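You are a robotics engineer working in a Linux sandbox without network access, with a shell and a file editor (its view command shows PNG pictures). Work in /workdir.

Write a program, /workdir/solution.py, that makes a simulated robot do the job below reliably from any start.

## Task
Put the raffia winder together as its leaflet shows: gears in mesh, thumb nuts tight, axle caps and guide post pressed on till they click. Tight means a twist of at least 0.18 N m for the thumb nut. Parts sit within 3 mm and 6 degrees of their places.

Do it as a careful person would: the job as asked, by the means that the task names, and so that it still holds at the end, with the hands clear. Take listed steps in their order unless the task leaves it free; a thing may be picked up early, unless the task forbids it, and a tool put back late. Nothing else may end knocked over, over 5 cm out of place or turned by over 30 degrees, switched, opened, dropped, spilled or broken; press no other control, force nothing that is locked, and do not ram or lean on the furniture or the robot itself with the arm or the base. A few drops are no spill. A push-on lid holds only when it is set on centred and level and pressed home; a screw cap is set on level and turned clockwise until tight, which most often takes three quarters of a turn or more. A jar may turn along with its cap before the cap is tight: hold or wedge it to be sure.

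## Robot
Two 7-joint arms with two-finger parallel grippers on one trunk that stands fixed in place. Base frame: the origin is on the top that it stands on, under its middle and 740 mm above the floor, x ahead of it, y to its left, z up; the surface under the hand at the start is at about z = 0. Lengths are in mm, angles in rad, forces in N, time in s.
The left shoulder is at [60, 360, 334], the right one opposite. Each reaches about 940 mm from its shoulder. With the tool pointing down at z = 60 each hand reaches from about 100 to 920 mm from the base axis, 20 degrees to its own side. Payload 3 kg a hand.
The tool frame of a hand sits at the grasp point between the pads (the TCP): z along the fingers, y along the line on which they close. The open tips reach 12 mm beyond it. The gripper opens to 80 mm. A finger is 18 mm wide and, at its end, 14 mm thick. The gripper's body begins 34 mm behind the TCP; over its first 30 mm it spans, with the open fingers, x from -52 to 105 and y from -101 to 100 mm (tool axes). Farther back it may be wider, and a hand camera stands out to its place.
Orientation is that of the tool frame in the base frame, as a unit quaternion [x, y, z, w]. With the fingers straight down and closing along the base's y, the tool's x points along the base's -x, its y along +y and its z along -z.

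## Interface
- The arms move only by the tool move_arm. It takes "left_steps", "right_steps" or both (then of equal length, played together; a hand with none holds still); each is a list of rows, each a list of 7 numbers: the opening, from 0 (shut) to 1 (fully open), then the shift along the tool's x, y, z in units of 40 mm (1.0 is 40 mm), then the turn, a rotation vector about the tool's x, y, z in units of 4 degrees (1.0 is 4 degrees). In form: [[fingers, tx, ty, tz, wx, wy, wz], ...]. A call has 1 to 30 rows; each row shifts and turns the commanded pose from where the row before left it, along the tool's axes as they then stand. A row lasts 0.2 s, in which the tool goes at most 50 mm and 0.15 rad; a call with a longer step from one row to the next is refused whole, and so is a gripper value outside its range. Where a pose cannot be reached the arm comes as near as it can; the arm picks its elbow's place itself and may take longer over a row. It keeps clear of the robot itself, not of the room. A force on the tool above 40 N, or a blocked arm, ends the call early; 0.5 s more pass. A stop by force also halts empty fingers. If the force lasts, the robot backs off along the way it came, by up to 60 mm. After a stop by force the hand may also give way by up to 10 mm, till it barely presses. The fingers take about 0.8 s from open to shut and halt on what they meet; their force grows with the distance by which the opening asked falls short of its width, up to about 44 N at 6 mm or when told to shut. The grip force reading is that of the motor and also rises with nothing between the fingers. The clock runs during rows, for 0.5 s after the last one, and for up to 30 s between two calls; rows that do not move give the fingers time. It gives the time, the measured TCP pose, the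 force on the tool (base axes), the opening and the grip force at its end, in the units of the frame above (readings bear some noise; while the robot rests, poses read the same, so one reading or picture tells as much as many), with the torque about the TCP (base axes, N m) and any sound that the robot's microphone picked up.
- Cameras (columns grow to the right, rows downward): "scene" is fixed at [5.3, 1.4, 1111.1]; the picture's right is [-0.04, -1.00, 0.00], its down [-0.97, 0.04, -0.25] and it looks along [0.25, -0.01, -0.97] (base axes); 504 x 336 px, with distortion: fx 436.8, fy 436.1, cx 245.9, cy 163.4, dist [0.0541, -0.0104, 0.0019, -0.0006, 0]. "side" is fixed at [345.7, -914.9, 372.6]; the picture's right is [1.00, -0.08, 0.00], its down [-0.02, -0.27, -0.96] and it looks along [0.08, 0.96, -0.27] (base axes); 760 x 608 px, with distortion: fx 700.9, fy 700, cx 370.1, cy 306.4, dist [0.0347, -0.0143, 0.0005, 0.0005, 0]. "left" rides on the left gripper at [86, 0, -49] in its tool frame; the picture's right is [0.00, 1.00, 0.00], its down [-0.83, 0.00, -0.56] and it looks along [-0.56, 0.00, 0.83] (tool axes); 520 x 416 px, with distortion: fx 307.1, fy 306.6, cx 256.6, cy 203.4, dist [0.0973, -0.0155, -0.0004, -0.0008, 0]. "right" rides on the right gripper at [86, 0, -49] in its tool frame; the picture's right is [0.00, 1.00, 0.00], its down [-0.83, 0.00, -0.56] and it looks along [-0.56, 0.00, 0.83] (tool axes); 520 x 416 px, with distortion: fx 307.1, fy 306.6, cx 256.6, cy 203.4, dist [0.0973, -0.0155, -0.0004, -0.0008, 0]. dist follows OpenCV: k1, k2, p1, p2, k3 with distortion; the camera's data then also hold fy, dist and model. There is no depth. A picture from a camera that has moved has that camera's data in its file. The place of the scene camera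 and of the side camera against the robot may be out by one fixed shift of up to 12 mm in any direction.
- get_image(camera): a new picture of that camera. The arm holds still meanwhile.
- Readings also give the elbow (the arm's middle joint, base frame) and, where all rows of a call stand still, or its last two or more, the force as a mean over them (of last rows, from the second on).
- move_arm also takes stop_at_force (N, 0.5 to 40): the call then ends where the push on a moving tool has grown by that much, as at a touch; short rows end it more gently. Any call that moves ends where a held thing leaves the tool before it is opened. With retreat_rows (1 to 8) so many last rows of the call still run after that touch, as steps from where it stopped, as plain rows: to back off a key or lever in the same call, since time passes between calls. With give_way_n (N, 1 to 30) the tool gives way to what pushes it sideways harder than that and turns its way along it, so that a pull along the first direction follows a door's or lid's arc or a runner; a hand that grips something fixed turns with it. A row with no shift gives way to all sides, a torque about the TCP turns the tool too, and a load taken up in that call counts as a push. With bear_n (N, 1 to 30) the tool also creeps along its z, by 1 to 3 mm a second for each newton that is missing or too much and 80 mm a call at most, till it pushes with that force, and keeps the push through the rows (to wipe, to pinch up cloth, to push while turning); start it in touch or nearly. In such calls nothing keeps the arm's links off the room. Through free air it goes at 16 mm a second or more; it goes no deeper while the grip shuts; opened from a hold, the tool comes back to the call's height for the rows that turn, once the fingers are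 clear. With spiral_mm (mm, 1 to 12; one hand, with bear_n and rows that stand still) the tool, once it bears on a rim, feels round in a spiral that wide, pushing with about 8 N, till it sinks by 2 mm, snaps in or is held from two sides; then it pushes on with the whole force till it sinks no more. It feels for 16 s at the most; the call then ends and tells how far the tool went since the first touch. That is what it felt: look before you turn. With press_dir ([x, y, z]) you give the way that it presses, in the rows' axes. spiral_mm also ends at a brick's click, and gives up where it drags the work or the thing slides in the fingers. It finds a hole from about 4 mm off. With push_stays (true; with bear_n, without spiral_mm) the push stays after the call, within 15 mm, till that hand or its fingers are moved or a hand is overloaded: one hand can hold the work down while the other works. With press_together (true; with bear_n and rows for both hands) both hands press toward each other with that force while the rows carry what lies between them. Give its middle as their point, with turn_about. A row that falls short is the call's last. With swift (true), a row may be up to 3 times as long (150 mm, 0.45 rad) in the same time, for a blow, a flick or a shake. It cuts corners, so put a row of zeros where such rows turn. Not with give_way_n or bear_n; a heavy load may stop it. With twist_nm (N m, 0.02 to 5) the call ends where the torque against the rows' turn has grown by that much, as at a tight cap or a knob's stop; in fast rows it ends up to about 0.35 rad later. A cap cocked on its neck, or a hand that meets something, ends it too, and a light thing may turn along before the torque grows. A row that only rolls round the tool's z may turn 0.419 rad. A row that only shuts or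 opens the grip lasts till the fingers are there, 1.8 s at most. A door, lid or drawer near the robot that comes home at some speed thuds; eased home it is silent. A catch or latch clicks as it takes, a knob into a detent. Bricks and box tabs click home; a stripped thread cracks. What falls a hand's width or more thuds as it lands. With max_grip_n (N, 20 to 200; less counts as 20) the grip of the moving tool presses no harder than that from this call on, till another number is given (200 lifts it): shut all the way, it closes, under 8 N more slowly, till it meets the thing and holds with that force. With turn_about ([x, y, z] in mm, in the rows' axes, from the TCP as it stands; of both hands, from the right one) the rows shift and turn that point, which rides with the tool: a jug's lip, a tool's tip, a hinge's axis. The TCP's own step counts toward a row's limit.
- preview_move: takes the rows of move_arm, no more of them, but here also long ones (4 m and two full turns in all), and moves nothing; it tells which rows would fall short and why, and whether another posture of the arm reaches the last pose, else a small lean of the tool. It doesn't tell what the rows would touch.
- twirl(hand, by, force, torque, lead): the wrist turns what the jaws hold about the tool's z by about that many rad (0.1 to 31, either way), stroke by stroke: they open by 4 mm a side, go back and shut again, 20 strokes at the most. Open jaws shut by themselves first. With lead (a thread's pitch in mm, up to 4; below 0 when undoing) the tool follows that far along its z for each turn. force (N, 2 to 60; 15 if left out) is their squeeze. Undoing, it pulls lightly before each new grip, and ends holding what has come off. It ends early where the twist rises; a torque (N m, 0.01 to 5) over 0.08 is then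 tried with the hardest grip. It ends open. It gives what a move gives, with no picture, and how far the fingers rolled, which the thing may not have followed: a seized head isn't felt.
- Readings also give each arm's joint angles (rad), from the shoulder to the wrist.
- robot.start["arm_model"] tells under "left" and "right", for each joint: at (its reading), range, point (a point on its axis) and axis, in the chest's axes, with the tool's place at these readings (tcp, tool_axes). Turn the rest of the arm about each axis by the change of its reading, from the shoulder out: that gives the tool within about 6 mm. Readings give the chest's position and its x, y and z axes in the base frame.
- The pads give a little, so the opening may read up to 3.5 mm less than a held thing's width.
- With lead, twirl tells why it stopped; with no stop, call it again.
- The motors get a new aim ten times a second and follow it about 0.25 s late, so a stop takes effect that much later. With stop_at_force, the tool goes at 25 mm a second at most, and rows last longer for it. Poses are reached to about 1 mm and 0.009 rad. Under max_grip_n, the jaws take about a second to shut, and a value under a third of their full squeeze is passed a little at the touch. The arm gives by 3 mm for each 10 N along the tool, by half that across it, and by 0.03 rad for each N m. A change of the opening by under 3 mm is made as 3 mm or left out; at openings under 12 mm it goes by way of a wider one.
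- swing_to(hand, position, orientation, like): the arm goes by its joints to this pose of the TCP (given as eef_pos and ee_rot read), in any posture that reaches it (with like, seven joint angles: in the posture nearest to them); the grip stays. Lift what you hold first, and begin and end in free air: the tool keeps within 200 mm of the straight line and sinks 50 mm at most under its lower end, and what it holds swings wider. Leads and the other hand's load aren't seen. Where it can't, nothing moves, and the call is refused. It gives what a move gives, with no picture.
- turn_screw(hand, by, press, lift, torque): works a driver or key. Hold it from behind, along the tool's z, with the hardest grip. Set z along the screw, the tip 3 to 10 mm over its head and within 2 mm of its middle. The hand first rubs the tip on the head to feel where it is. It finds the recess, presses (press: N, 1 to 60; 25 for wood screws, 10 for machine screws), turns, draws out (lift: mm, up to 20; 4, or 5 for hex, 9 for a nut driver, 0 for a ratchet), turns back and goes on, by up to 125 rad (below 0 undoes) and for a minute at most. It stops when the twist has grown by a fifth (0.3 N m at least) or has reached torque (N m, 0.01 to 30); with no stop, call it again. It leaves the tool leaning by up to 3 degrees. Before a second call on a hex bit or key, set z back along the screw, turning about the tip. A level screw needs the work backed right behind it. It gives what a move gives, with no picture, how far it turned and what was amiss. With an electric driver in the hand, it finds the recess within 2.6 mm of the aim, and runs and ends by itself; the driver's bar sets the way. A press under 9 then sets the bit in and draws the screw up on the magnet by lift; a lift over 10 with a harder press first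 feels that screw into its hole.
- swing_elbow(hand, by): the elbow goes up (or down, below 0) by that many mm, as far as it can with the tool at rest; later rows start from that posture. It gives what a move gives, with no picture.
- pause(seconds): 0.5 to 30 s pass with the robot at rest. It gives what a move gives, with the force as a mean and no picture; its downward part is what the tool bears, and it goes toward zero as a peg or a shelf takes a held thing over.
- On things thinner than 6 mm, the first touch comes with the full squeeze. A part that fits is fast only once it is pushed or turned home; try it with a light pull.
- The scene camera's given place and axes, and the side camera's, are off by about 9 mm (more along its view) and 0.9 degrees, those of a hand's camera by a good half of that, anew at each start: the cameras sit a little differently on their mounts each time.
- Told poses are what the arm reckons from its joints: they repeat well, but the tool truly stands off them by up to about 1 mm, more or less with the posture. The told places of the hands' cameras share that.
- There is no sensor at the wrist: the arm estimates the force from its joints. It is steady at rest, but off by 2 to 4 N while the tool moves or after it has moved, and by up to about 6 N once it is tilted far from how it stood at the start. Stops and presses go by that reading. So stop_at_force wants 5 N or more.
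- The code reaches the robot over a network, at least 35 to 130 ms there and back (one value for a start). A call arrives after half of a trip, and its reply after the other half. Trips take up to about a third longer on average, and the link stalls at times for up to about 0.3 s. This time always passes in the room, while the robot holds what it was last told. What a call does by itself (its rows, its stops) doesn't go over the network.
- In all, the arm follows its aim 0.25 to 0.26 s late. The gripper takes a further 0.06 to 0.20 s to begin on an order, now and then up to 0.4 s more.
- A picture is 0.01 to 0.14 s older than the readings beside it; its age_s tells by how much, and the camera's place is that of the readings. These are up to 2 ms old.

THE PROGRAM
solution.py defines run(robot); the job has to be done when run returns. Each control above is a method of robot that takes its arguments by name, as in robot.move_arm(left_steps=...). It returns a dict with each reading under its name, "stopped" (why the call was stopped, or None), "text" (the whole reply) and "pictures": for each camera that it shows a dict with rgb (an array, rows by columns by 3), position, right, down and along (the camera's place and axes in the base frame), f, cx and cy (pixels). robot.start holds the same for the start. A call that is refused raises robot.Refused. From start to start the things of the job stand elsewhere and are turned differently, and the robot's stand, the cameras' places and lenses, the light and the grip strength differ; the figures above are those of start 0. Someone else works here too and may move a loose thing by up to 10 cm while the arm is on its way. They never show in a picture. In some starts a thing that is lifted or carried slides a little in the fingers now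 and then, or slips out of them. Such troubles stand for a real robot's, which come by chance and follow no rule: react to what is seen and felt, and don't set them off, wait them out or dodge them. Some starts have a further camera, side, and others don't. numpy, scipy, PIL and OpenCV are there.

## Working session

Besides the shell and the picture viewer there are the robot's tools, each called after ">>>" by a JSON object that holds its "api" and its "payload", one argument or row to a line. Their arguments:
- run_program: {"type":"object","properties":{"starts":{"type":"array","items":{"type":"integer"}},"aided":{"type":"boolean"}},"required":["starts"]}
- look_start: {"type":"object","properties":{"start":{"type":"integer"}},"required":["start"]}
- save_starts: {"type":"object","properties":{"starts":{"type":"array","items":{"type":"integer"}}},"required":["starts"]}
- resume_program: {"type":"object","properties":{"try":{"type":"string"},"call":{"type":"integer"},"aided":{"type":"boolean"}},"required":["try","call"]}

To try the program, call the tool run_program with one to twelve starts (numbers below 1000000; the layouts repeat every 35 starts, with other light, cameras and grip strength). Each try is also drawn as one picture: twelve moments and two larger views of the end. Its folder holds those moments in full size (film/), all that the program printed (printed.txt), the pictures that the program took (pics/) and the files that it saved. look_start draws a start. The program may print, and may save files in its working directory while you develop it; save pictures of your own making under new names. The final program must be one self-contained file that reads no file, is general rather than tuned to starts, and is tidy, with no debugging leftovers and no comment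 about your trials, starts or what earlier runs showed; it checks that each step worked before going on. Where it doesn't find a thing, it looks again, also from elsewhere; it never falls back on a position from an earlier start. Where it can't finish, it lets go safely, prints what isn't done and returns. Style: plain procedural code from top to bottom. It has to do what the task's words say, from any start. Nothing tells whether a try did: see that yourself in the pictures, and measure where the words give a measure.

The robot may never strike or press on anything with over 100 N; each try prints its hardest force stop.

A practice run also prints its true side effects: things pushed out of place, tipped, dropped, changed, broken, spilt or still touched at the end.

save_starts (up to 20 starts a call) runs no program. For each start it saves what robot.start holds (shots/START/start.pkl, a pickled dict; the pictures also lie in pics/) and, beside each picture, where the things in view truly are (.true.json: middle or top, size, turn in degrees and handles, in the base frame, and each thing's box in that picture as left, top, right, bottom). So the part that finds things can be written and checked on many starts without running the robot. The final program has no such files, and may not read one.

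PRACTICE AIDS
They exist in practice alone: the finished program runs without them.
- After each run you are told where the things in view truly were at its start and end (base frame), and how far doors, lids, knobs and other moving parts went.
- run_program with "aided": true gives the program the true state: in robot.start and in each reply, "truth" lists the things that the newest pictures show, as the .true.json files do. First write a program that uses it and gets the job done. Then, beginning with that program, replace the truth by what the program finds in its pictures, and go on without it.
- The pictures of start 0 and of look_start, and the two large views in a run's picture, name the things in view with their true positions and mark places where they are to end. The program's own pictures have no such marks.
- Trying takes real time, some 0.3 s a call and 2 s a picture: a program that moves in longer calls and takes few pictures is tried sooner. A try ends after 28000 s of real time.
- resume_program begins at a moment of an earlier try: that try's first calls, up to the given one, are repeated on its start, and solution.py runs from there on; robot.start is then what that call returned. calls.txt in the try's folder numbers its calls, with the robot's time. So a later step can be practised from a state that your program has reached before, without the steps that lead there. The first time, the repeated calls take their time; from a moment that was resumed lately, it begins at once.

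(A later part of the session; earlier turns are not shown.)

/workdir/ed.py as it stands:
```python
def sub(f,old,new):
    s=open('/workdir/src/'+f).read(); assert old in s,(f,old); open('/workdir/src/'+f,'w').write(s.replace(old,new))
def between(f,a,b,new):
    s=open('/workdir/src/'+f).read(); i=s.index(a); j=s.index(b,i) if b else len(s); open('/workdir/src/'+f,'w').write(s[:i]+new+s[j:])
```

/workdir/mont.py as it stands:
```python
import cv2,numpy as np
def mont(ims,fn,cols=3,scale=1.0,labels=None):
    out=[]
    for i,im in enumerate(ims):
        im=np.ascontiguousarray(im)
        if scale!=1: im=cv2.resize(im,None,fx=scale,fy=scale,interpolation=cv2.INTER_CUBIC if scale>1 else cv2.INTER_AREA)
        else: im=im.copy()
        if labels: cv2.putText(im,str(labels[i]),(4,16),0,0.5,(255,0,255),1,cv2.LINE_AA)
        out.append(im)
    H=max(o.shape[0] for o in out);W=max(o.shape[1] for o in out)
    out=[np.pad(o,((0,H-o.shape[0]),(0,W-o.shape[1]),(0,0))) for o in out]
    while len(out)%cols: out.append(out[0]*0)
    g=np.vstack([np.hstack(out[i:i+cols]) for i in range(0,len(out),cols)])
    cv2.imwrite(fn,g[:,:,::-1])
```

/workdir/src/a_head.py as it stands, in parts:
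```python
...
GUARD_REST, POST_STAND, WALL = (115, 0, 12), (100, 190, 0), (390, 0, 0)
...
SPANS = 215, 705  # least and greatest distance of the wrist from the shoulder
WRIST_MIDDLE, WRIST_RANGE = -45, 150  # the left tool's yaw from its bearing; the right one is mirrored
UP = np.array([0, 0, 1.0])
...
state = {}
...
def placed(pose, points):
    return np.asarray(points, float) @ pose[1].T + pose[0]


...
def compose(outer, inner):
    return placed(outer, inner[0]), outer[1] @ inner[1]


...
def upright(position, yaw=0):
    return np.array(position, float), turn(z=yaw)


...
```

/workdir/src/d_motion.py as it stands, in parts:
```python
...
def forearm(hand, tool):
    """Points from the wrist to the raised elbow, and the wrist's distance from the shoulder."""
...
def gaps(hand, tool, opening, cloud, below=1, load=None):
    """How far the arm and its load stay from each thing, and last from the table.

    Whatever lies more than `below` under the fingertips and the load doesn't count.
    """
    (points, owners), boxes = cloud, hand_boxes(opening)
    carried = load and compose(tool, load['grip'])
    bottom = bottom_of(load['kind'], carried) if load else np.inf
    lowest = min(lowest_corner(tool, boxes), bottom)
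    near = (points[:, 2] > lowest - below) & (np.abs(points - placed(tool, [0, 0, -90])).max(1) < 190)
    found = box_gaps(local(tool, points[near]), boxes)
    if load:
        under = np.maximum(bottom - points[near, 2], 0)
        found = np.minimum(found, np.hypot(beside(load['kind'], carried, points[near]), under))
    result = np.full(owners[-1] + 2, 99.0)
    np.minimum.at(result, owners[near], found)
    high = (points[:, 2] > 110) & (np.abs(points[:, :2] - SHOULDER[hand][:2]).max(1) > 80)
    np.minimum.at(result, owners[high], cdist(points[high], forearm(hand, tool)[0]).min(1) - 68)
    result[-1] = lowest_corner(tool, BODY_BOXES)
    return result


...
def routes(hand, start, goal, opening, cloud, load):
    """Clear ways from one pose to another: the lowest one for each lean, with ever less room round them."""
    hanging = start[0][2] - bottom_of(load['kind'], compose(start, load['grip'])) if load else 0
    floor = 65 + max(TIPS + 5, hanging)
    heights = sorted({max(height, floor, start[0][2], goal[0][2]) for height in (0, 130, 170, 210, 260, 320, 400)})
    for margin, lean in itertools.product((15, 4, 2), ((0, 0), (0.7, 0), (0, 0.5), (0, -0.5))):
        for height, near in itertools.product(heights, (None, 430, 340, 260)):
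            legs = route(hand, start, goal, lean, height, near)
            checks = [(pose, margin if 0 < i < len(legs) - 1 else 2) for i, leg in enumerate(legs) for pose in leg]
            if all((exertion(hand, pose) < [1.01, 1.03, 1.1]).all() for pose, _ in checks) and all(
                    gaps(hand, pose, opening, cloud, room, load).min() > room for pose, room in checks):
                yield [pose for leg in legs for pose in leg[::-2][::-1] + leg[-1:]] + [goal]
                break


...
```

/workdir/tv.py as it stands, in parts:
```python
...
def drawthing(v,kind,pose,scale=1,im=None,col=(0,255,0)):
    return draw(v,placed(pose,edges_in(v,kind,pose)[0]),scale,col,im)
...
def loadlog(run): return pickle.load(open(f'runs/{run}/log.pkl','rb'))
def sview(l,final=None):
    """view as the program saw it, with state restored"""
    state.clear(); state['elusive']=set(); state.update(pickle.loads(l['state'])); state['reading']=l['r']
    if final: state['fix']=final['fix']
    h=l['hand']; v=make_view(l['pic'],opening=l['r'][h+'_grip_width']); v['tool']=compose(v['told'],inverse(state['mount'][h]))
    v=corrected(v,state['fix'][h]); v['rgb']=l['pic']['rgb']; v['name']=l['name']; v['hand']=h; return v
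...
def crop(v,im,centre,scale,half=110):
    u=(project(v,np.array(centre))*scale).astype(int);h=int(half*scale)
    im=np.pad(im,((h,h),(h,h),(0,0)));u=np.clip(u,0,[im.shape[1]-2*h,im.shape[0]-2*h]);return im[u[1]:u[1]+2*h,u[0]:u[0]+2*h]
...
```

View /workdir/runs/055_start217/film.png

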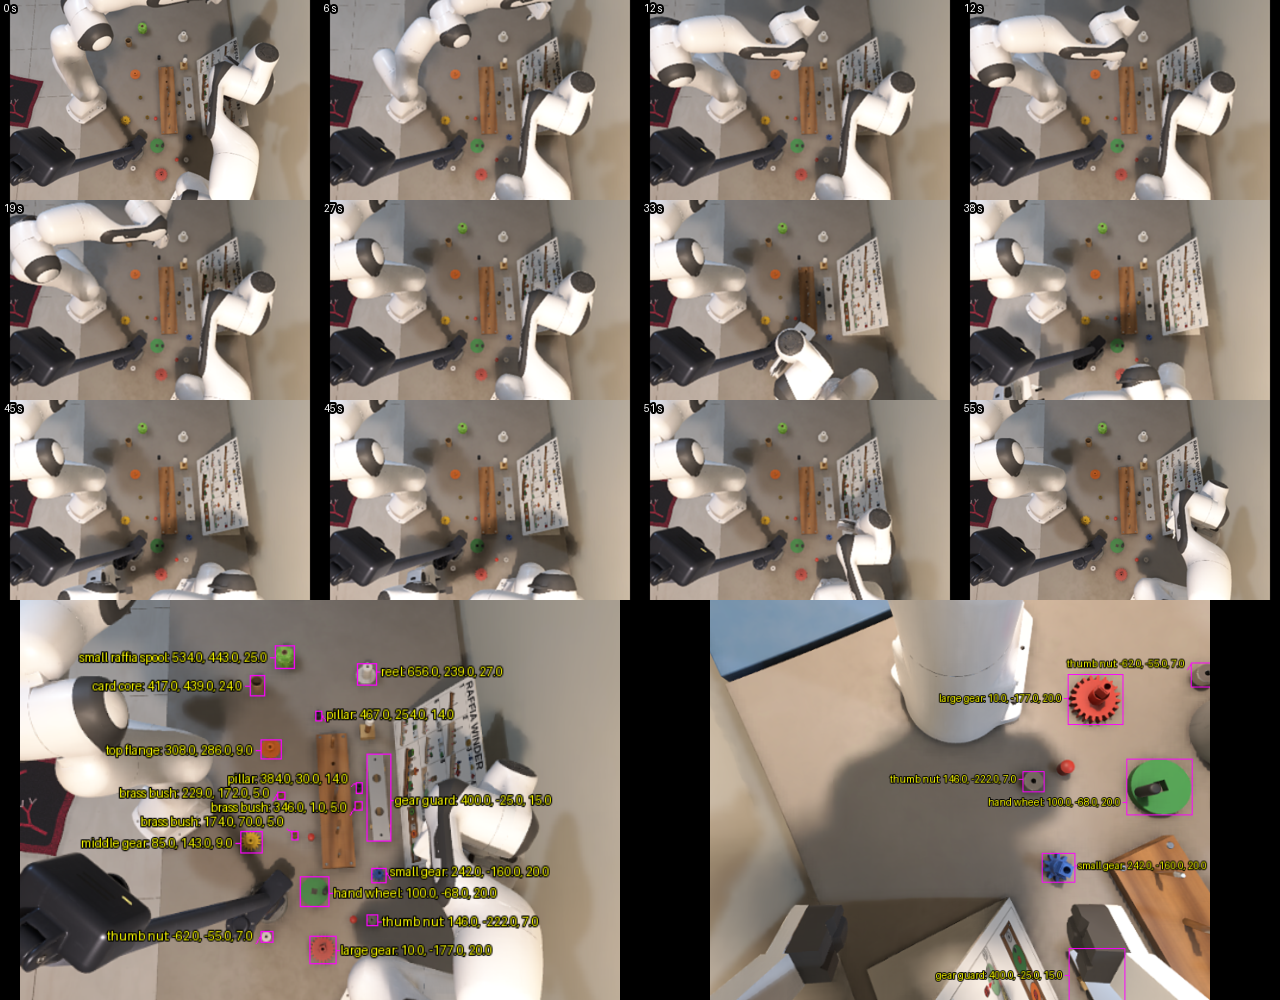

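```bash
cd /workdir; export OMP_NUM_THREADS=1 OPENBLAS_NUM_THREADS=1 PYTHONPATH=.:$PYTHONPATH; cat > t.py <<'E'
from ed import *
sub('d_motion.py','''cdist(points[high], forearm(hand, tool)[0]).min(1) - 68)''','''(cdist(points[high], forearm(hand, tool)[0]) - FOREARM_RADII).min(1))''')
sub('a_head.py','''WRIST_MIDDLE, WRIST_RANGE''','''FOREARM_RADII = 68, 68, 68, 68, 68, 88  # from the flange to the elbow
WRIST_MIDDLE, WRIST_RANGE''')
sub('d_motion.py','(None, 430, 340, 260)','(None, 430, 340, 280, 260)')
E
python t.py; cat sim.py | head -60; tail -25 runs/052_start219/dev.txt | cut -c1-220; grep -n "DROP\|drop" runs/052_start219/dev.txt runs/052_start216/dev.txt | cut -c1-200;  tail -16 runs/052_start216/dev.txt | cut -c1-220
```

```text
# offline planner check on the true layouts
from tv import *
def setup(s):
    k=truekit(s)
    state.clear()
    state.update({'fitted': [], 'last seen': {}, 'no good': [],'load': dict.fromkeys(HANDS), 'parked': dict.fromkeys(HANDS, False),'fallen':set(),'to find':set()})
    set_kit(k,compose(k,upright([float(os.environ.get('LX',170)),0,0])))
    P=[dict(p,score=1,eye=UP) for p in trueparts(truth(s)) if p['kind']!='guard']
    state['loose']+=P
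def describe(h,t): 
    c=to_polar(h,t);return f'{h[0]}{c[1]:.0f} y{c[3]:.0f}'+(f' t{c[4]:.0f}' if abs(c[4])>1 else '')+(f' ro{c[5]:.0f}' if abs(c[5])>1 else '')
def simulate(s,verbose=False):
    setup(s);out=[];t0=time.time();cur={}
    for kind,place in STEPS:
        if not loose(kind):
            if 'gear' in kind: state['fitted'].append(dict(kind=kind,pose=job_for(place,28)['seats'][0]))
            continue
        job=job_of(kind,place);note=''
        try:
            for it in range(10):
                part,hand,tool,aside=next_move(kind,job)
                home=next(g for g in (from_polar(hand,[SIDE[hand]*b,d,z,0,0,0]) for b in (55,35,15,-5,-25) for d,z in ((400,330),(340,420))) if gaps(hand,g,80,cloud_of(all_things())).min()>45)
                if not next(routes(hand,home,backed_off(tool),load_of(part,tool)['opening'],cloud_of(all_things()),None),None):
                    state['no good'].append((hand,tool));note+=f' NOWAY[{describe(hand,tool)}]';continue
                load=load_of(part,tool);grip=load['grip']
                if load['shift']>ONLY_SLID:
                    part['pose']=shifted(part['pose'],(compose(tool,grip)[0]-part['pose'][0])*[1,1,0]);note+=f' NUDGE[{describe(hand,tool)} z{tool[0][2]:.0f}]';continue
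                forget(part);k=part['kind']
                j=aside[0] if aside else job
                c,seat=seat_options(hand,load,j,cloud_of(all_things()),{})[0]
                goal=compose(shifted(seat,UP*(30 if aside else job['tip']+14-seat[0][2])),inverse(grip))
                way=next(routes(hand,backed_off(tool),goal,SHAPES[k]['hold'][0],cloud_of(all_things()),load),None)
                if not aside: break
                note+=f' via[{k} {describe(hand,tool)} > {describe(hand,goal)} d{np.linalg.norm(seat[0]-part["pose"][0]):.0f}{"" if way else " NOROUTE"}]'
                state['loose'].append(dict(part,pose=seat))
            else: raise Trouble('loop')
        except Trouble as e:
            part=loose(kind)[0]
            out.append(f'{kind} FAIL {e} {local(state["kit"]["left"],part["pose"][0])[:2].round()} {note}');forget(part);state['fitted'].append(dict(kind=kind,pose=job['seats'][0]));continue
        cost=pose_cost(hand,tool,load['opening'],cloud_of(all_things()))+c
        line_=f'{kind} {cost:.1f} {describe(hand,tool)} -> {describe(hand,tool_at(seat,grip,job["lowest"]))}'+(f' H {max(p[0][2] for p in way):.0f}' if way else ' NOROUTE')+(f' z{tool[0][2]:.0f} sh{load["shift"]:.0f}' if kind=='guard' else '')+note
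        if verbose or cost>6 or not way or 'NO' in note or kind=='guard': out.append(line_)
        elif note: out.append(kind+' via'+''.join('+'+w.split()[0] for w in note.split('via[')[1:] if not w.startswith(kind)))
        state['fitted'].append(dict(kind=kind,pose=seat))
    print(s,f'{time.time()-t0:.0f}s',('\n   ' if verbose else ' | ').join(out),flush=True)
if __name__=='__main__':
    for s in sys.argv[2:]: simulate(int(s),sys.argv[1]=='v')
[481] ELBOW left [-0.3  0.1  0.9  2.7 -0.3  0.4 -1. ] [168.0, 328.0, 641.1]
[482] on pin [-0.1 -0.1 -1.4] yaw -105.1 match 0.62 err [ 0.2  0.  -1.4] tilt 180
[482] on pin [-0.4  0.5 18.6] yaw -105.1 match 0.14 err [-0.1  0.6 18.5] tilt 180
[482] confirm True seat yaw -105.1
[482] ===== 18 post t 1026.5
[485] pick post [483.3 157.8  -0.1] l471 y11 t0 ro0 score 1 False w 34.9 
[485] search ['post'] []
[495] find post 3 [199.7  80.1  36.1] [-31.7 -30.3  16.2] 0.25 70 
[498]   swing l [501.6  -9.2 214. ] F [ 0.8  1.9 -0.9] Mz -0.13 w 80.0 |  | left hand out of reach, approached as far as the arm can: row 1
[505] find post 3 [ 30.2 -12.6  52.3] [-15.8 -44.    1.3] 0.32 88 
[514] find post 3 [196.1 230.3   9.2] [-15.5 -44.    2.3] 0.22 87 
[523] find post 3 [22.6 88.3 39.9] [-18.5 -35.4  24.2] 0.36 59 
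[532] find post 3 [-22.1  24.   34.7] [10.1 43.2 14.8] 0.29 72 
[541] find post 3 [ 85.4 202.7  20. ] [-40.7 -20.8 -10. ] 0.18 102 
[541] found []
[541] search ['post'] []
[550] find post 3 [199.5  79.9  33.6] [-30.4 -33.5  11.7] 0.26 76 
[559] find post 3 [ 29.8 -12.7  51.4] [-15.6 -44.1   1.5] 0.33 88 
[568] find post 3 [175.  160.6   9.2] [12.  45.1  2.3] 0.23 87 
[577] find post 3 [-27.   90.5  47.8] [ 14.2 -44.4   3.2] 0.29 86 
[586] find post 3 [-27.3  22.9  42.1] [14.4 43.8  7.7] 0.28 81 
[595] find post 3 [ 86.8 207.4  20.1] [-42.2 -17.7  -9.7] 0.19 102 
[595] found []
[598]   swing l [288.3 687.8 329. ] F [-0.1 -1.4 -1.1] Mz -0.08 w 80.0 |  | left hand out of reach, approached as far as the arm can: row 1
[598] end t 1242.4 cpu 184
runs/052_start219/dev.txt:148:[359] DROP cap [ 264.6 -190.   170.3] kit [-120.6 -155.   170.3] 0
runs/052_start219/dev.txt:176:[430] DROP spool [486.5 179.8 169.5] kit [101.9 214.5 169.5] 21
runs/052_start216/dev.txt:8:[70] DROP bush [469.6 316.7 170.5] kit [ 84.8 251.  170.5] 25
runs/052_start216/dev.txt:76:[206] DROP pillar [275.7 165.  129.9] kit [-109.4   99.6  129.9] 35
runs/052_start216/dev.txt:93:[247] DROP guard [384.2 -28.9 163. ] kit [ -0.6 -93.9 163. ] -11
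runs/052_start216/dev.txt:128:[338] DROP wheel [ 411.9 -112.3  129.4] kit [  27.1 -177.3  129.4] 10
runs/052_start216/dev.txt:206:[505] DROP spool [517.4 350.6 170. ] kit [132.6 284.8 170. ] 0
[551] find post 3 [ 27.  -14.5  36.7] [-14.  -40.7  18.2] 0.35 67 
[560] find post 3 [106.6 202.1   9.2] [  1.1 -46.7   2.3] 0.11 87 
[569] find post 3 [-25.8  24.6  51.9] [ 9.9 45.7  0.6] 0.31 89 
[578] find post 3 [-31.   25.9  40.2] [  7.6 -39.4  24. ] 0.27 59 
[587] find post 3 [ 98.2 185.1  38.8] [-29.2  28.   23.4] 0.16 60 
[587] found []
[587] search ['post'] []
[596] find post 3 [133.2  80.5  23.3] [39.3 -0.8 25.4] 0.26 57 
[605] find post 3 [174.6 -11.9  26.7] [-10.7  45.5   2.3] 0.36 87 
[614] find post 3 [107.3 202.6   9.2] [  1.  -46.7   2.3] 0.11 87 
[623] find post 3 [-25.4  23.2  57.3] [ 9.3 45.4 -6.1] 0.29 97 
[632] find post 3 [-43.3 -24.5  38.1] [26.4 33.1 19.8] 0.27 65 
[641] find post 3 [ 97.6 186.4  41.3] [-29.5  26.6  24.7] 0.18 58 
[641] found []
[644]   swing l [289.4 687.3 329.7] F [-2.1  0.4  0.6] Mz 0.08 w 80.0 |  | left hand out of reach, approached as far as the arm can: row 1
[644] end t 1410.3 cpu 260
```

```bash
cd /workdir; cat src/c_detect.py
```

```text
# -------------------------------------------------------------------------------- the loose parts

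def likeness(kind, tints):
    """How much each colour is that of the part, from 0 to 1."""
    saturation = np.hypot(tints[..., 0], tints[..., 1])
    if kind in GREYS:
        darkest, lightest = GREYS[kind]
        within = np.minimum(tints[..., 2] - darkest, lightest - tints[..., 2])
        return np.clip(3 - saturation / 0.12, 0, 1) * np.clip(0.5 + within / 0.2, 0, 1)
    hue, least = HUES[kind]
    off = np.abs(wrap(np.degrees(np.arctan2(tints[..., 1], tints[..., 0])) - hue))
    pale = np.clip(3.5 - saturation / 0.14, 0, 1) if kind == 'core' else 1
    return np.clip(2 * saturation / least - 1, 0, 1) * np.clip(2 - off / (12 + 1.2 / least), 0, 1) * pale


def colour_match(view, kind, pose, others):
    _, _, bottom, top, radius = solids(kind, -3.6)[0]
    points = np.vstack([ring(0, 0, z, r)[0] for z, r in
                        ((top, radius - 1.8), ((bottom + top) / 2, radius), (bottom, radius - 1.8))])
    points = placed(pose, points[~behind_shape(kind, points, local(pose, view['camera'][0]))])
    points = points[in_sight(view, points, others)]
    return likeness(kind, sample(view['tints'], project(view, points)[None])).mean() if len(points) else 0


def table_map(view):
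    """The view laid flat on the table: the places of its cells, their edges and colours, and which it shows."""
    eye, axes = view['camera']
    corners = mesh([-0.85, 0.85], [-0.68, 0.68], [1]) @ axes.T
    corners = eye + corners * eye[2] / np.maximum(-corners[:, 2:], 0.6)
    xs, ys = (np.arange(corners[:, i].min(), corners[:, i].max(), CELL) for i in (0, 1))
    tones, known = flatten(view, view['tones'], xs, ys, 0)
    return dict(places=mesh(xs, ys, [0]).reshape(len(xs), len(ys), 3), edges=grain(tones) * known[..., None],
                tints=flatten(view, view['tints'], xs, ys, 0)[0], known=known)


def peaks_of(response, table, least):
    """The places of the table at which a response peaks, the strongest first."""
    peaks = (response == cv2.dilate(response, np.ones((11, 11)))) & (response > least)
    return table['places'][peaks][np.argsort(-response[peaks])]


def on_ray(eye, point, height):
    """The point at a height that the eye sees in the direction of the given one."""
    return eye + (point - eye) * (eye[2] - height) / (eye[2] - point[2])


def standing_hints(view, table, kind):
    """Poses at which the view shows a circle or a patch of colour that could be the top of a standing part."""
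    eye, (_, _, _, top, radius) = view['camera'][0], solids(kind, -2)[0]
    scale = eye[2] / (eye[2] - top)
    if not 1 < scale < 2.5:
        return []
    size = int((radius + 8) * scale / CELL)
    dx, dy = np.mgrid[-size:size + 1, -size:size + 1] * CELL / scale
    out, angle = np.hypot(dx, dy), np.arctan2(dx, dy)
    face = ((out < radius) & (out > 0.8 * radius - 3)).astype(np.float32)
    colour = (likeness(kind, table['tints']) * table['known']).astype(np.float32)
    if 'teeth' in SHAPES[kind]:
        around = ((out > radius + 5) & (out < radius + 8)).astype(np.float32)
        response = cv2.filter2D(colour, -1, face / face.sum() - around / around.sum())
    else:
        radii = [radius] + [mark[3] for mark in SHAPES[kind].get('rings', []) if mark[2] == top]
        rims = sum(np.exp(-((out - r) * scale / CELL) ** 2) for r in radii)
        response = sum(cv2.filter2D(table['edges'][..., i], -1, rims / rims.sum() * wave(2 * angle))
                       for i, wave in enumerate((np.cos, np.sin)))
        response = response * np.minimum(0.3 + cv2.filter2D(colour, -1, face / face.sum()), 1)
    return [upright(on_ray(eye, place, top) * [1, 1, 0]) for place in peaks_of(response, table, 0.25)[:LOOSE[kind] + 5]]


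def level_at(place, things):
    """The height of the table at a place, or of the flat thing that covers it there."""
    return max([0] + [thing['pose'][0][2] + FLAT_TOPS[thing['kind']] for thing in things
                      if not beside(thing['kind'], thing['pose'], place)])


def fallen_hints(view, table, kind):
    """Poses, on the table or on a flat thing, at which the view shows a spot of a part's size and colour."""
    size = max(radius_of(kind), height_of(kind) / 2) / CELL
    colour = likeness(kind, table['tints']) * table['known']
    spots = np.dstack([colour, np.linalg.norm(table['edges'], axis=2)]).astype(np.float32)
    inner, outer = (cv2.GaussianBlur(spots, (0, 0), size * spread) for spread in (0.7, 1.8))
    flat = [thing for thing in state['fixed'] + state['fitted'] + state['loose']
            if thing['kind'] in FLAT_TOPS and thing['kind'] != kind]
    levels = {0} | {thing['pose'][0][2] + FLAT_TOPS[thing['kind']] for thing in flat}
    for peak in peaks_of((inner - outer).sum(2) * inner.prod(2) ** 0.5, table, 0.02):
        for level in levels:
            place = on_ray(view['camera'][0], peak, level + heart_of(kind)[2])
            if level_at(place, flat) == level:
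                yield upright([*place[:2], level])


def yaw_trials(kind):
    if 'period' not in SHAPES[kind]:
        return [0]
    return np.arange(0, SHAPES[kind]['period'], 90 / SHAPES[kind].get('teeth', 12))


def score_of(view, kind, pose, others):
    """How sure a view makes a part's pose, from 0 to about 0.8.

    Where any attitude is possible, the edges have to be crisp as well, which those of shadows are not.
    Less is asked of a part that a whole search has not found.
    """
    points, directions, share = edges_in(view, kind, pose, others)
    match = search_pose([view], kind, pose, np.zeros((1, 3)), others=others)[1]
    if kind in state['fallen'] and len(points):
        match = match / 2 + edge_gaps(view, placed(pose, points), directions @ pose[1].T, 2)[3].mean() / 8
    colour = colour_match(view, kind, pose, others) if kind in LOOSE else 1
    bonus = (0.1 + 1.2 / SHAPES[kind]['teeth'] if 'teeth' in SHAPES[kind] else 0) + 0.12 * (kind in state['elusive'])
    return (match + bonus) * min(1, 0.25 + 1.25 * colour) * min(1, share / 0.8)


def best_fit(view, kind, poses, others, reach):
    """A part's best pose near one of the given ones, and its score."""
    steps = np.linspace(-reach, reach, 7 if np.linalg.norm(view['camera'][0] - poses[0][0]) > 65 * reach else 13)
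    pose, _ = max((search_pose([view], kind, pose, mesh(steps, steps, [0]), others=others) for pose in poses),
                  key=lambda found: found[1])
    pose, _ = fit_pose([view], kind, pose, np.array([3, 3, 0.2, 0, 0, 5 * (len(poses) > 1)]), others)
    return pose, score_of(view, kind, pose, others)


def evidence(view, kind, fit, others):
    """Ranks the attitudes of one part: the one that accounts for most edges counts."""
    return (fit[1] - 0.3) * len(edges_in(view, kind, fit[0], others, True)[0]) ** 0.65


def laid(view, kind, pose, axes, level):
    """The pose in which a part that is turned so lies on a level, where the view shows the given pose."""
    lying = resting(kind, level * UP, axes)
    heart = placed(lying, heart_of(kind))
    return shifted(lying, on_ray(view['camera'][0], placed(pose, heart_of(kind)), heart[2]) - heart)


def askew_fit(view, kind, pose, others, level):
    """The pose and score of a part that leans on something, or has rolled on, from near the given pose."""
    tips = [np.zeros(3), *ring(0, 0, 0, 10, 8)[0], *ring(0, 0, 0, 20, 12)[0]]
    pose, _ = best_fit(view, kind, [laid(view, kind, pose, turn(*tip) @ pose[1], level) for tip in tips], others, 5)
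    pose, _ = search_pose([view], kind, pose, np.zeros((1, 3)), range(-45, 45, 3), others)
    pose, _ = fit_pose([view], kind, pose, np.array([3, 3, 3, 6, 6, 6]), others, reaches=(4, 3, 2.5, 2))
    return best_fit(view, kind, [laid(view, kind, pose, pose[1], level)], others, 1.5)


def examine(view, kind, pose, others):
    """A part's best pose near the given one, and its score. Once one of its kind has fallen, any attitude counts."""
    if kind not in state['fallen']:
        return best_fit(view, kind, [(pose[0], pose[1] @ turn(z=yaw)) for yaw in yaw_trials(kind)], others, 4)
    level, found = bottom_of(kind, pose), []
    for tilt in (0, *SHAPES[kind]['lies']):
        for yaws in np.arange(0, 360, 10).reshape(4, -1) if tilt % 180 else [yaw_trials(kind)]:
            poses = [laid(view, kind, pose, turn(z=yaw) @ turn(y=tilt), level) for yaw in yaws]
            found.append(best_fit(view, kind, poses, others, 3 + radius_of(kind) / 3))
    if lean_of(kind, pose) > 10:
        found.append(best_fit(view, kind, [pose, pose], others, 3))
    best = max(found, key=lambda fit: evidence(view, kind, fit, others))
    if kind in DISCS and 0.2 < best[1] < 0.7:
        askew = [askew_fit(view, kind, fit[0], others, level) for fit in [best] + found[:best is not found[0]]]
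        clearer = [fit for fit in askew if fit[1] > best[1] + 0.05 and lean_of(kind, fit[0]) > 10]
        best = max([best] + clearer, key=lambda fit: evidence(view, kind, fit, others))
    return best


def room_of(thing):
    """The radius of the circle that a part fills, seen from above."""
    kind, level = thing['kind'], abs(thing['pose'][1][2, 2]) > 0.98
    return radius_of(kind) if level else min(height_of(kind) / 2, *(solid[4] for solid in solids(kind)))


def explained(thing, other):
    """Whether the other thing takes up this thing's room, hid its middle when it was seen, or was taken for it."""
    kind, pose = thing['kind'], thing['pose']
    middle = placed(pose, [[0, 0, solids(kind)[0][3] - 1]]) if lean_of(kind, pose) < 10 else middle_of(kind, pose)[None]
    if other['kind'] in LOOSE and abs(bottom_of(other['kind'], other['pose']) - bottom_of(kind, pose)) < 8:
        apart = np.linalg.norm((middle_of(other['kind'], other['pose']) - middle[0])[:2])
        if apart < room_of(thing) + room_of(other) - 7:
            return True
    if other['kind'] == kind:
        middle += 60 * unit(middle - thing['eye'])
    return other['kind'] != 'leaflet' and behind_shape(other['kind'], local(other['pose'], middle),
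                                                       local(other['pose'], thing['eye']), 2)[0]


def merit(thing):
    """Ranks rival sightings: clear, large and near ones come first."""
    return thing['score'] + radius_of(thing['kind']) / 60 - np.linalg.norm(thing['eye'] - thing['pose'][0]) / 1500


def without_rivals(things):
    kept = []
    for thing in sorted(things, key=merit, reverse=True):
        if not any(explained(thing, other) for other in kept):
            kept.append(thing)
    return kept


def sightings(view, kinds, others):
    """The parts of these kinds that a view may show, apart from the other things, the surest first."""
    table, found = table_map(view), []
    for kind in kinds:
        poses = standing_hints(view, table, kind)
        if kind in state['fallen']:
            poses += fallen_hints(view, table, kind)
        things = (dict(kind=kind, pose=pose, eye=view['camera'][0]) for pose in poses)
        least = 0.03 if kind in DISCS and kind in state['fallen'] else 0.25
        things = (thing for thing in things if colour_match(view, kind, thing['pose'], others) > least
                  and not any(explained(thing, other) for other in others))
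        for thing in itertools.islice(things, 24):
            thing['pose'], thing['score'] = examine(view, kind, thing['pose'], others)
            found += [thing] * bool(thing['score'] > DOUBTFUL)
    return sorted(found, key=lambda thing: -thing['score'])


def find_guard(views, near, others):
    """The pose, level or not, and the score that several views give the fallen guard round a place."""
    freedom, reaches, found = np.array([9, 9, 25, 12, 12, 3]), (9, 9, 7, 7, 5, 5, 4, 3, 2, 2), []
    first, blurred = softened(views[0], 2), [softened(view, 1) for view in views]
    shifts = mesh(range(-140, 141, 4), range(-140, 141, 4), [0])
    for level, yaws in itertools.product((5, 45), np.arange(0, 360, 4).reshape(10, -1)):
        pose, _ = search_pose([first], 'guard', upright(near + level * UP), shifts, yaws)
        pose, _ = fit_pose(views[:1], 'guard', pose, freedom, reaches=reaches)
        ray = unit(pose[0] - first['camera'][0])
        pitches = np.outer(range(-15, 16, 5), unit(np.cross(ray, pose[1][:, 1])))
        pose, _ = max((search_pose(blurred, 'guard', (pose[0], turn(*pitch) @ pose[1]), np.outer(range(-30, 31), ray))
                       for pitch in pitches), key=lambda fit: fit[1])
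        pose, _ = fit_pose(views, 'guard', pose, freedom, others, reaches=reaches[4:])
        found.append((pose, np.median([score_of(view, 'guard', pose, others) for view in views])))
    return max(found, key=lambda fit: fit[1])


def post_colours(view):
    """The view with a picture of how much each pixel is like the post's wooden shaft and like its pale head."""
    tints = view['tints']
    light = tints[..., 2] - cv2.GaussianBlur(tints[..., 2], (0, 0), 15)
    pale = np.clip(2 - np.hypot(tints[..., 0], tints[..., 1]) / 0.1, 0, 1) * np.clip(0.5 + light / 0.5, 0, 1)
    return dict(view, colours=np.dstack([likeness('post', tints), pale]).astype(np.float32))


def post_match(views, heads, axes):
    """For rows of poses: how much the post's shaft and head stand out. One that lies on something gains a little."""
    contrast = np.zeros((len(heads), 2))
    for view, (channel, sign, marks) in itertools.product(views, POST_MARKS):
        along, aside = np.vstack([marks, np.multiply(marks, [1, -1])]).T[..., None]
        across = unit(np.cross(axes, heads - view['camera'][0]))
        pixels = project(view, heads[:, None] + (along - POST_HEAD) * axes[:, None] + aside * across[:, None])
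        contrast[:, channel] += sign * (sample(view['colours'], pixels)[..., channel] * in_frame(view, pixels)).mean(1)
    ends = heads[:, 2:] + axes[:, 2:] * [8, -65] - [11, 7.9]
    contact = np.exp(-((ends[..., None] - [0, FLAT_TOPS['base']]) / 2.5) ** 2).sum((1, 2))
    return np.maximum(contrast / len(views) + [0.6, 0], 0).prod(1) * (1 + 0.08 * contact) / 1.6


def refine_post(views, heads, axes, flat=False):
    """The post's best pose and its score, by ever finer trials round rows of poses. If flat, it lies on the table."""
    noise = np.random.default_rng(0).normal
    for spread in (3, 3, 2, 2, 1.2, 1.2, 0.7, 0.4, 0):
        if flat:
            heads[:, 2] = POST_HOLDS[0][1]
            axes = unit(unit(axes * [1, 1, 0]) + UP * np.cos(np.radians(SHAPES['post']['lies'][0])))
        scores = np.hstack([post_match(views, *rows) for rows in zip(np.split(heads, 8), np.split(axes, 8))])
        kept = np.argsort(-scores)[:100].repeat(40)
        heads, axes = heads[kept] + noise(0, spread, (4000, 3)), unit(axes[kept] + noise(0, spread / 60, (4000, 3)))
    tilt, yaw = np.degrees(np.arccos(axes[0, 2])), heading_of(axes[0])
    return compose((heads[0], turn(z=yaw) @ turn(y=tilt * (tilt > 10))), upright(-POST_HEAD * UP)), scores.max()


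def find_post(views, near, others):
    """The pose and score of the fallen post round a place, starting from pale spots next to wood.

    It lies flat on the table unless it is clearly higher and something is there to prop it up.
    """
    views, steps = [post_colours(view) for view in views], range(-160, 161, 4)
    places, likely = near + mesh(steps, steps, range(10, 91, 5)), 0
    for view in views:
        pixels = project(view, places).reshape(len(steps), -1, 2)
        fine, coarse = (sample(cv2.GaussianBlur(view['colours'], (0, 0), blur), pixels) for blur in (3, 11))
        likely += (np.minimum(coarse[..., 0], 0.1) * (fine - coarse)[..., 1] * in_frame(view, pixels)).ravel()
    ways = [UP] + [turn(z=yaw) @ turn(y=tilt) @ UP for yaw, tilt in mesh(range(0, 360, 8), (72, 87, 102))]
    pose, score = refine_post(views, places[np.argsort(-likely)[:600]].repeat(len(ways), 0), np.tile(ways, (600, 1)))
    axis = placed(pose, mesh([0], [0], range(0, 95, 5)))
    if axis[:, 2].mean() > 15 and cdist(axis, cloud_of(others)[0]).min() < 15:
        return pose, score
    heads, axes = np.tile(placed(pose, POST_HEAD * UP), (200, 1)), np.tile(pose[1][:, 2], (200, 1))
    pose, flat_score = refine_post(views, heads, axes, flat=True)
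    return pose, (score + flat_score) / 2


def fixtures(kit, leaflet):
    """The things that stand still: the kit's base and holders, the leaflet, the surroundings, the robot's feet."""
    things = [('base', kit), ('stand', compose(kit, upright(POST_STAND))), ('leaflet', leaflet),
              ('wall', compose(kit, upright(WALL))), ('border', compose(kit, upright([0, TABLE[1] + 60, 0]))),
              ('mast', upright([0, 0, 0]))]
    things += [('rest' if y else 'tie', compose(kit, upright([GUARD_REST[0], y, 0]))) for y in (-80, 0, 80)]
    things += [('pedestal', upright([*SHOULDER[hand][:2], 0], 0)) for hand in HANDS]
    return [dict(kind=kind, pose=pose) for kind, pose in things]
```

```bash
cd /workdir; export OMP_NUM_THREADS=1 OPENBLAS_NUM_THREADS=1 PYTHONPATH=.:$PYTHONPATH; LX=150 python sim.py v 7; ls runs/052_start219/film | tail -4; python - <<'E'
import cv2,numpy as np
ims=[cv2.imread(f'runs/052_start{s}/film.png') for s in (219,216)]
cv2.imwrite('v/a.png',np.vstack([i[600:] for i in ims]))
E
```

```text
08_737s.png
09_909s.png
10_1080s.png
11_1242s.pngTraceback (most recent call last):
  File "/workdir/sim.py", line 47, in <module>
    for s in sys.argv[2:]: simulate(int(s),sys.argv[1]=='v')
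                           ~~~~~~~~^^^^^^^^^^^^^^^^^^^^^^^^^
  File "/workdir/sim.py", line 22, in simulate
    home=next(g for g in (from_polar(hand,[SIDE[hand]*b,d,z,0,0,0]) for b in (55,35,15,-5,-25) for d,z in ((400,330),(340,420))) if gaps(hand,g,80,cloud_of(all_things())).min()>45)
  File "/workdir/sim.py", line 22, in <genexpr>
    home=next(g for g in (from_polar(hand,[SIDE[hand]*b,d,z,0,0,0]) for b in (55,35,15,-5,-25) for d,z in ((400,330),(340,420))) if gaps(hand,g,80,cloud_of(all_things())).min()>45)
                         ^^^^^^^^^^^^^^^^^^^^^^^^^^^^^^^^^^^^^^^^^^^^^^^^^^^^^^^^^^^^^^^^^^^^^^^^^^^^^^^^^^^^^^^^^^^^^^^^^^^^^^^
  File "/workdir/sim.py", line 22, in <genexpr>
    home=next(g for g in (from_polar(hand,[SIDE[hand]*b,d,z,0,0,0]) for b in (55,35,15,-5,-25) for d,z in ((400,330),(340,420))) if gaps(hand,g,80,cloud_of(all_things())).min()>45)
                                           ~~~~^^^^^^
KeyError: None
```

View /workdir/v/a.png

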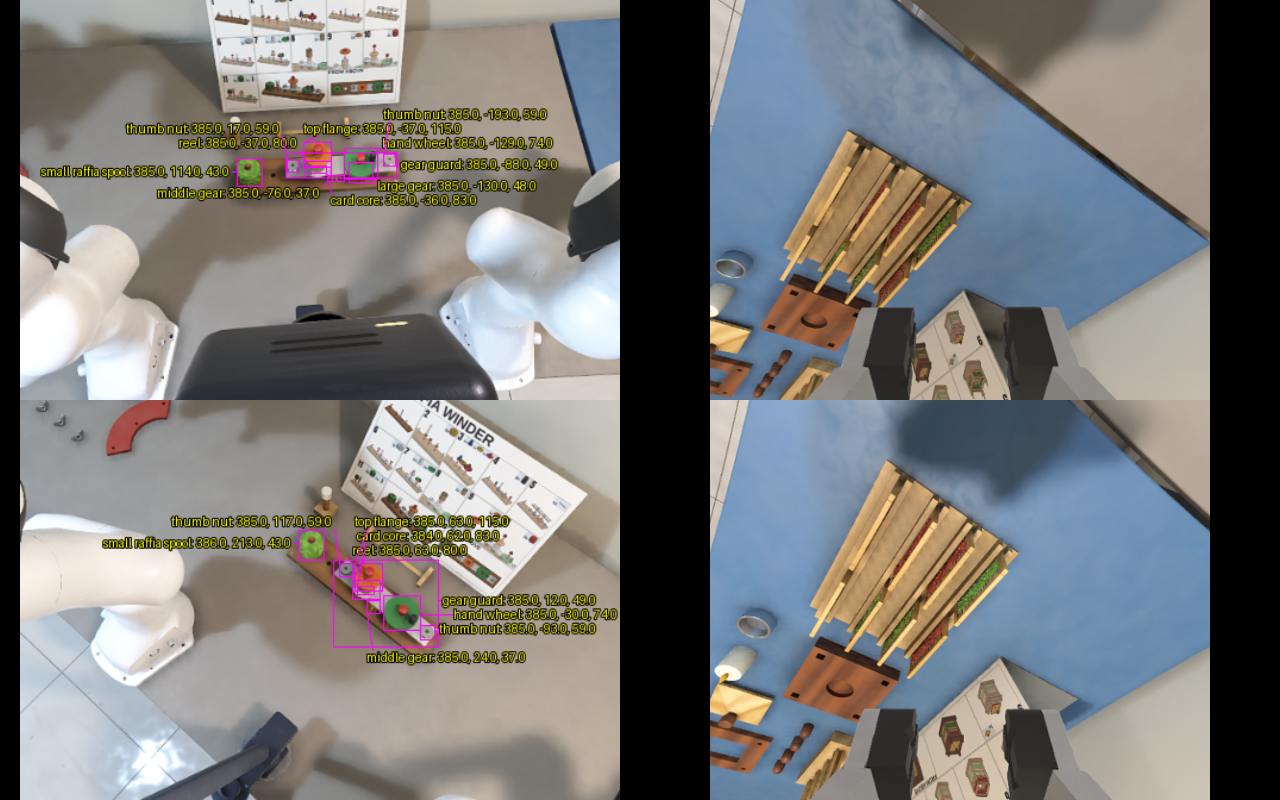

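```bash
cd /workdir; export OMP_NUM_THREADS=1 OPENBLAS_NUM_THREADS=1 PYTHONPATH=.:$PYTHONPATH; grep "pick post" runs/052_start216/dev.txt | cut -c1-150; cat > t.py <<'E'
from tv import *
ims=[]
for run in ('052_start219','052_start216'):
    L=[l for l in loadlog(run) if l['name'].endswith('post')]
    for l in L[:4]:
        v=sview(l);kit=state['kit']['right'];pose=compose(kit,upright(POST_STAND))
        im=drawthing(v,'post',pose,2);im=drawthing(v,'stand',pose,2,im,(255,0,0))
        ims.append(crop(v,im,placed(pose,[0,0,45]),2,80));print(l['name'])
cv2.imwrite('v/a.png',np.vstack([np.hstack(ims[:4]),np.hstack(ims[4:])])[...,::-1])
E
python t.py
```

```text
485 post
489 post
492 post
495 post
529 post
536 post
539 post
542 post
```

View /workdir/v/a.png

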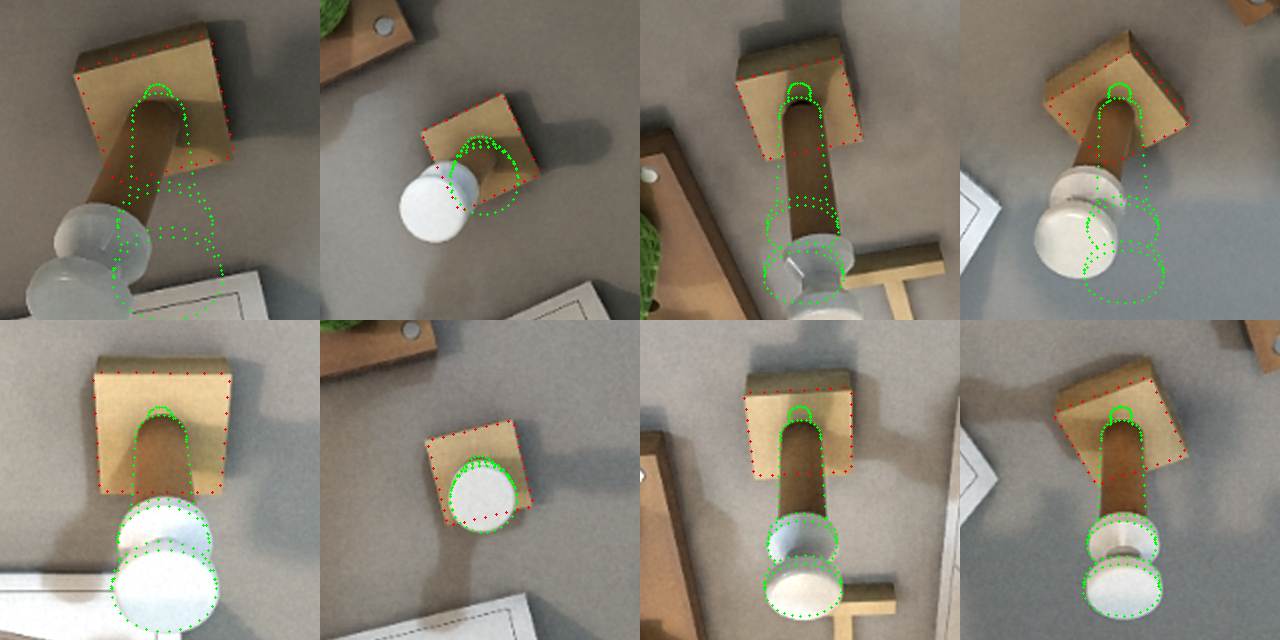

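```bash
cd /workdir; grep -A14 "===== 17" runs/052_start216/dev.txt | cut -c1-200; grep -A8 "===== 18" runs/052_start216/dev.txt | cut -c1-200; cat runs/052_start216/printed.txt; grep -n "def fit_pose" -A32 src/b_vision.py;  grep -n "def search_pose" -A22 src/b_vision.py; cat extra.py
```

```text
[494] ===== 17 spool t 1135.7
[497]   swing r [ 288.3 -687.   329.7] F [-0.9  0.5 -2.6] Mz -0.26 w 26.5 |  | right hand out of reach, approached as far as the arm can: row 1
[503] pick spool [544.5 409.   -0.2] l487 y-6 t0 ro0 score 0.77 True w 51.1 err [-1.5 -0.  -0.3] tilt 0
[505] DROP spool [517.4 350.6 170. ] kit [132.6 284.8 170. ] 0
[506]   move_ l [517.4 350.6 169.9] F [-1.8  2.9 -1. ] Mz 0.0 w 65.1 |  | heard: thud
[507] caught False
[507] search ['spool'] []
[511] found [([516.0, 350.0, -0.0], 0, 0.53, 'err [-0.8 -0.3 -0.4] tilt 0')]
[517] pick spool [516.2 350.3  -0.4] l456 y16 t0 ro0 score 0.58 True w 49.5 err [-0.8  0.3 -0.5] tilt 0
[520] grip 0.4 moved [-0.8 -0.1 -0.1] [-0.  0.  0.] err [ 0.5  0.3 -0.9] tilt 0
[520] over l356 y-6 t0 ro0 seat [385.1 213.5  17.7] shift [ 0.4  0.4 -0.3]
[523] lowered True 17.5 off [ 0.6 -0.5]
[526] on pin [ 0.2 -0.   0.2] yaw -45.1 match 0.56 err [-0.7  0.4 -0.2] tilt 0
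[526] on pin [-0.1  0.1  6.2] yaw -45.1 match 0.34 err [-1.   0.6  5.8] tilt 0
[526] confirm True seat yaw -45.1
[526] ===== 18 post t 1192.4
[532]   move_ l [483.9 255.1 148.5] F [-0.8  0.8 -0.4] Mz -0.1 w 0.0 | row 3 (left hand): the held thing left the tool; the commanded pose is now the measu | 
[532] search ['post'] []
[542] find post 3 [138.6  76.6  15.7] [44.1 -5.3 14.6] 0.24 72 
[551] find post 3 [ 27.  -14.5  36.7] [-14.  -40.7  18.2] 0.35 67 
[560] find post 3 [106.6 202.1   9.2] [  1.1 -46.7   2.3] 0.11 87 
[569] find post 3 [-25.8  24.6  51.9] [ 9.9 45.7  0.6] 0.31 89 
[578] find post 3 [-31.   25.9  40.2] [  7.6 -39.4  24. ] 0.27 59 
[587] find post 3 [ 98.2 185.1  38.8] [-29.2  28.   23.4] 0.16 60 
The bush has slipped from the fingers.
The pillar has slipped from the fingers.
The guard has slipped from the fingers.
The wheel has slipped from the fingers.
The spool has slipped from the fingers.
The post has slipped from the fingers.
Stopped: no post is to be seen. Not fitted: post
129:def fit_pose(views, kind, pose, freedom, others=(), frame=np.eye(3), reaches=(3, 2.5, 2, 2)):
130-    """Draws a thing's outline onto the edges in the views; freedom tells how far it may shift and turn."""
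131-    change, stiffness = np.zeros(6), 1 / np.maximum(freedom, 1e-3) ** 2
132-    for reach in reaches:
133-        normal, pull = np.diag(stiffness), -stiffness * change
134-        trial = nudged(pose, change, frame)
135-        for view in views:
136-            points, directions, _ = edges_in(view, kind, trial, others)
137-            if len(points) < 8:
138-                continue
139-            pixels, normals, gaps, weights = edge_gaps(view, placed(trial, points), directions @ trial[1].T, reach)
140-            slopes = np.stack([((project(view, placed(nudged(trial, step, frame), points)) - pixels) * normals).sum(1)
141-                               for step in 0.01 * np.eye(6)], 1) / 0.01
142-            normal += slopes.T @ (slopes * weights[:, None])
143-            pull += slopes.T @ (weights * gaps)
144-        change += np.linalg.solve(normal, pull)
145-    return search_pose(views, kind, nudged(pose, change, frame), np.zeros((1, 3)), others=others)
146-
147-
148-def flatten(view, image, xs, ys, z):
149-    """The image as it lies on a level plane, rows along x and columns along y, and where it is known."""
150-    pixels = project(view, mesh(xs, ys, [z]).reshape(len(xs), len(ys), 3))
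151-    return sample(image, pixels), in_frame(view, pixels)
152-
153-
154-# ------------------------------------------------------------- the base, the cameras, the leaflet
155-
156-def woodiness(view):
157-    warmth = view['tints'][..., 0] - view['tints'][..., 1]
158-    return np.clip((warmth - np.percentile(warmth, 25) - 0.3) / 0.3, 0, 1).astype(np.float32)
159-
160-
161-def find_base(views, middle, reach, yaws, cell=4):
113:def search_pose(views, kind, pose, shifts, yaws=(0,), others=()):
114-    """The best of the shifted and turned poses, with its match."""
115-    best = pose, -1
116-    for yaw in yaws:
117-        trial = pose[0], pose[1] @ turn(z=yaw)
118-        total, weight = np.zeros(len(shifts)), 1e-9
119-        for view in views:
120-            points, directions, share = edges_in(view, kind, trial, others, shading=True)
121-            if len(points) >= 8:
122-                total += share * edge_match(view, placed(trial, points) + shifts[:, None], directions @ trial[1].T)
123-                weight += share
124-        if total.max() / weight > best[1]:
125-            best = shifted(trial, shifts[total.argmax()]), total.max() / weight
126-    return best
127-
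128-
129-def fit_pose(views, kind, pose, freedom, others=(), frame=np.eye(3), reaches=(3, 2.5, 2, 2)):
130-    """Draws a thing's outline onto the edges in the views; freedom tells how far it may shift and turn."""
131-    change, stiffness = np.zeros(6), 1 / np.maximum(freedom, 1e-3) ** 2
132-    for reach in reaches:
133-        normal, pull = np.diag(stiffness), -stiffness * change
134-        trial = nudged(pose, change, frame)
135-        for view in views:

# DEV: lets parts go in mid-carry
DROPS = dict(bush=0.25, pillar=0.4, nut=0.4, cap=0.4, guard=0.5, post=0.5, wheel=0.5, **dict.fromkeys(('small gear', 'middle gear', 'large gear', 'reel', 'core', 'flange', 'spool'), 0.3))
_travel = travel
def travel(hand, goal, opening=None):
    load = state['load'][hand]
    key = load and (load['kind'], len(state['fitted']))
    if load and DROPS.get(load['kind']) and load['standing'] and key not in DEV.setdefault('dropped', []):
        DEV['dropped'].append(key)
        rng = np.random.default_rng(int(abs(state['kit']['left'][0][0]) * 1000) + len(state['fitted']))
        cloud = cloud_of(all_things())
        poses = next(routes(hand, tool_pose(hand), goal, grip_width(hand), cloud, load), None)
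        if poses and rng.uniform() < DROPS[load['kind']]:
            k = int(rng.uniform(0.05, 1.0) * len(poses))
            if k: move(hand, poses[:k])
            here = tool_pose(hand); polar = to_polar(hand, here); tilt = 0
            for tilt in polar[4] + rng.uniform(-25, 35, 4) * rng.integers(2):
                pose = from_polar(hand, [*polar[:4], tilt, 0])
                if strain(hand, pose) < 5 and gaps(hand, pose, 60, cloud, 10, load).min() > 10:
                    move(hand, [pose]); break
            say('DROP', load['kind'], tool_pose(hand)[0], 'kit', local(state['kit'][hand], tool_pose(hand)[0]), round(tilt))
            set_opening(hand, min(load['width'] + 14, 80)); set_opening(hand, 0)
    return _travel(hand, goal, opening)
```

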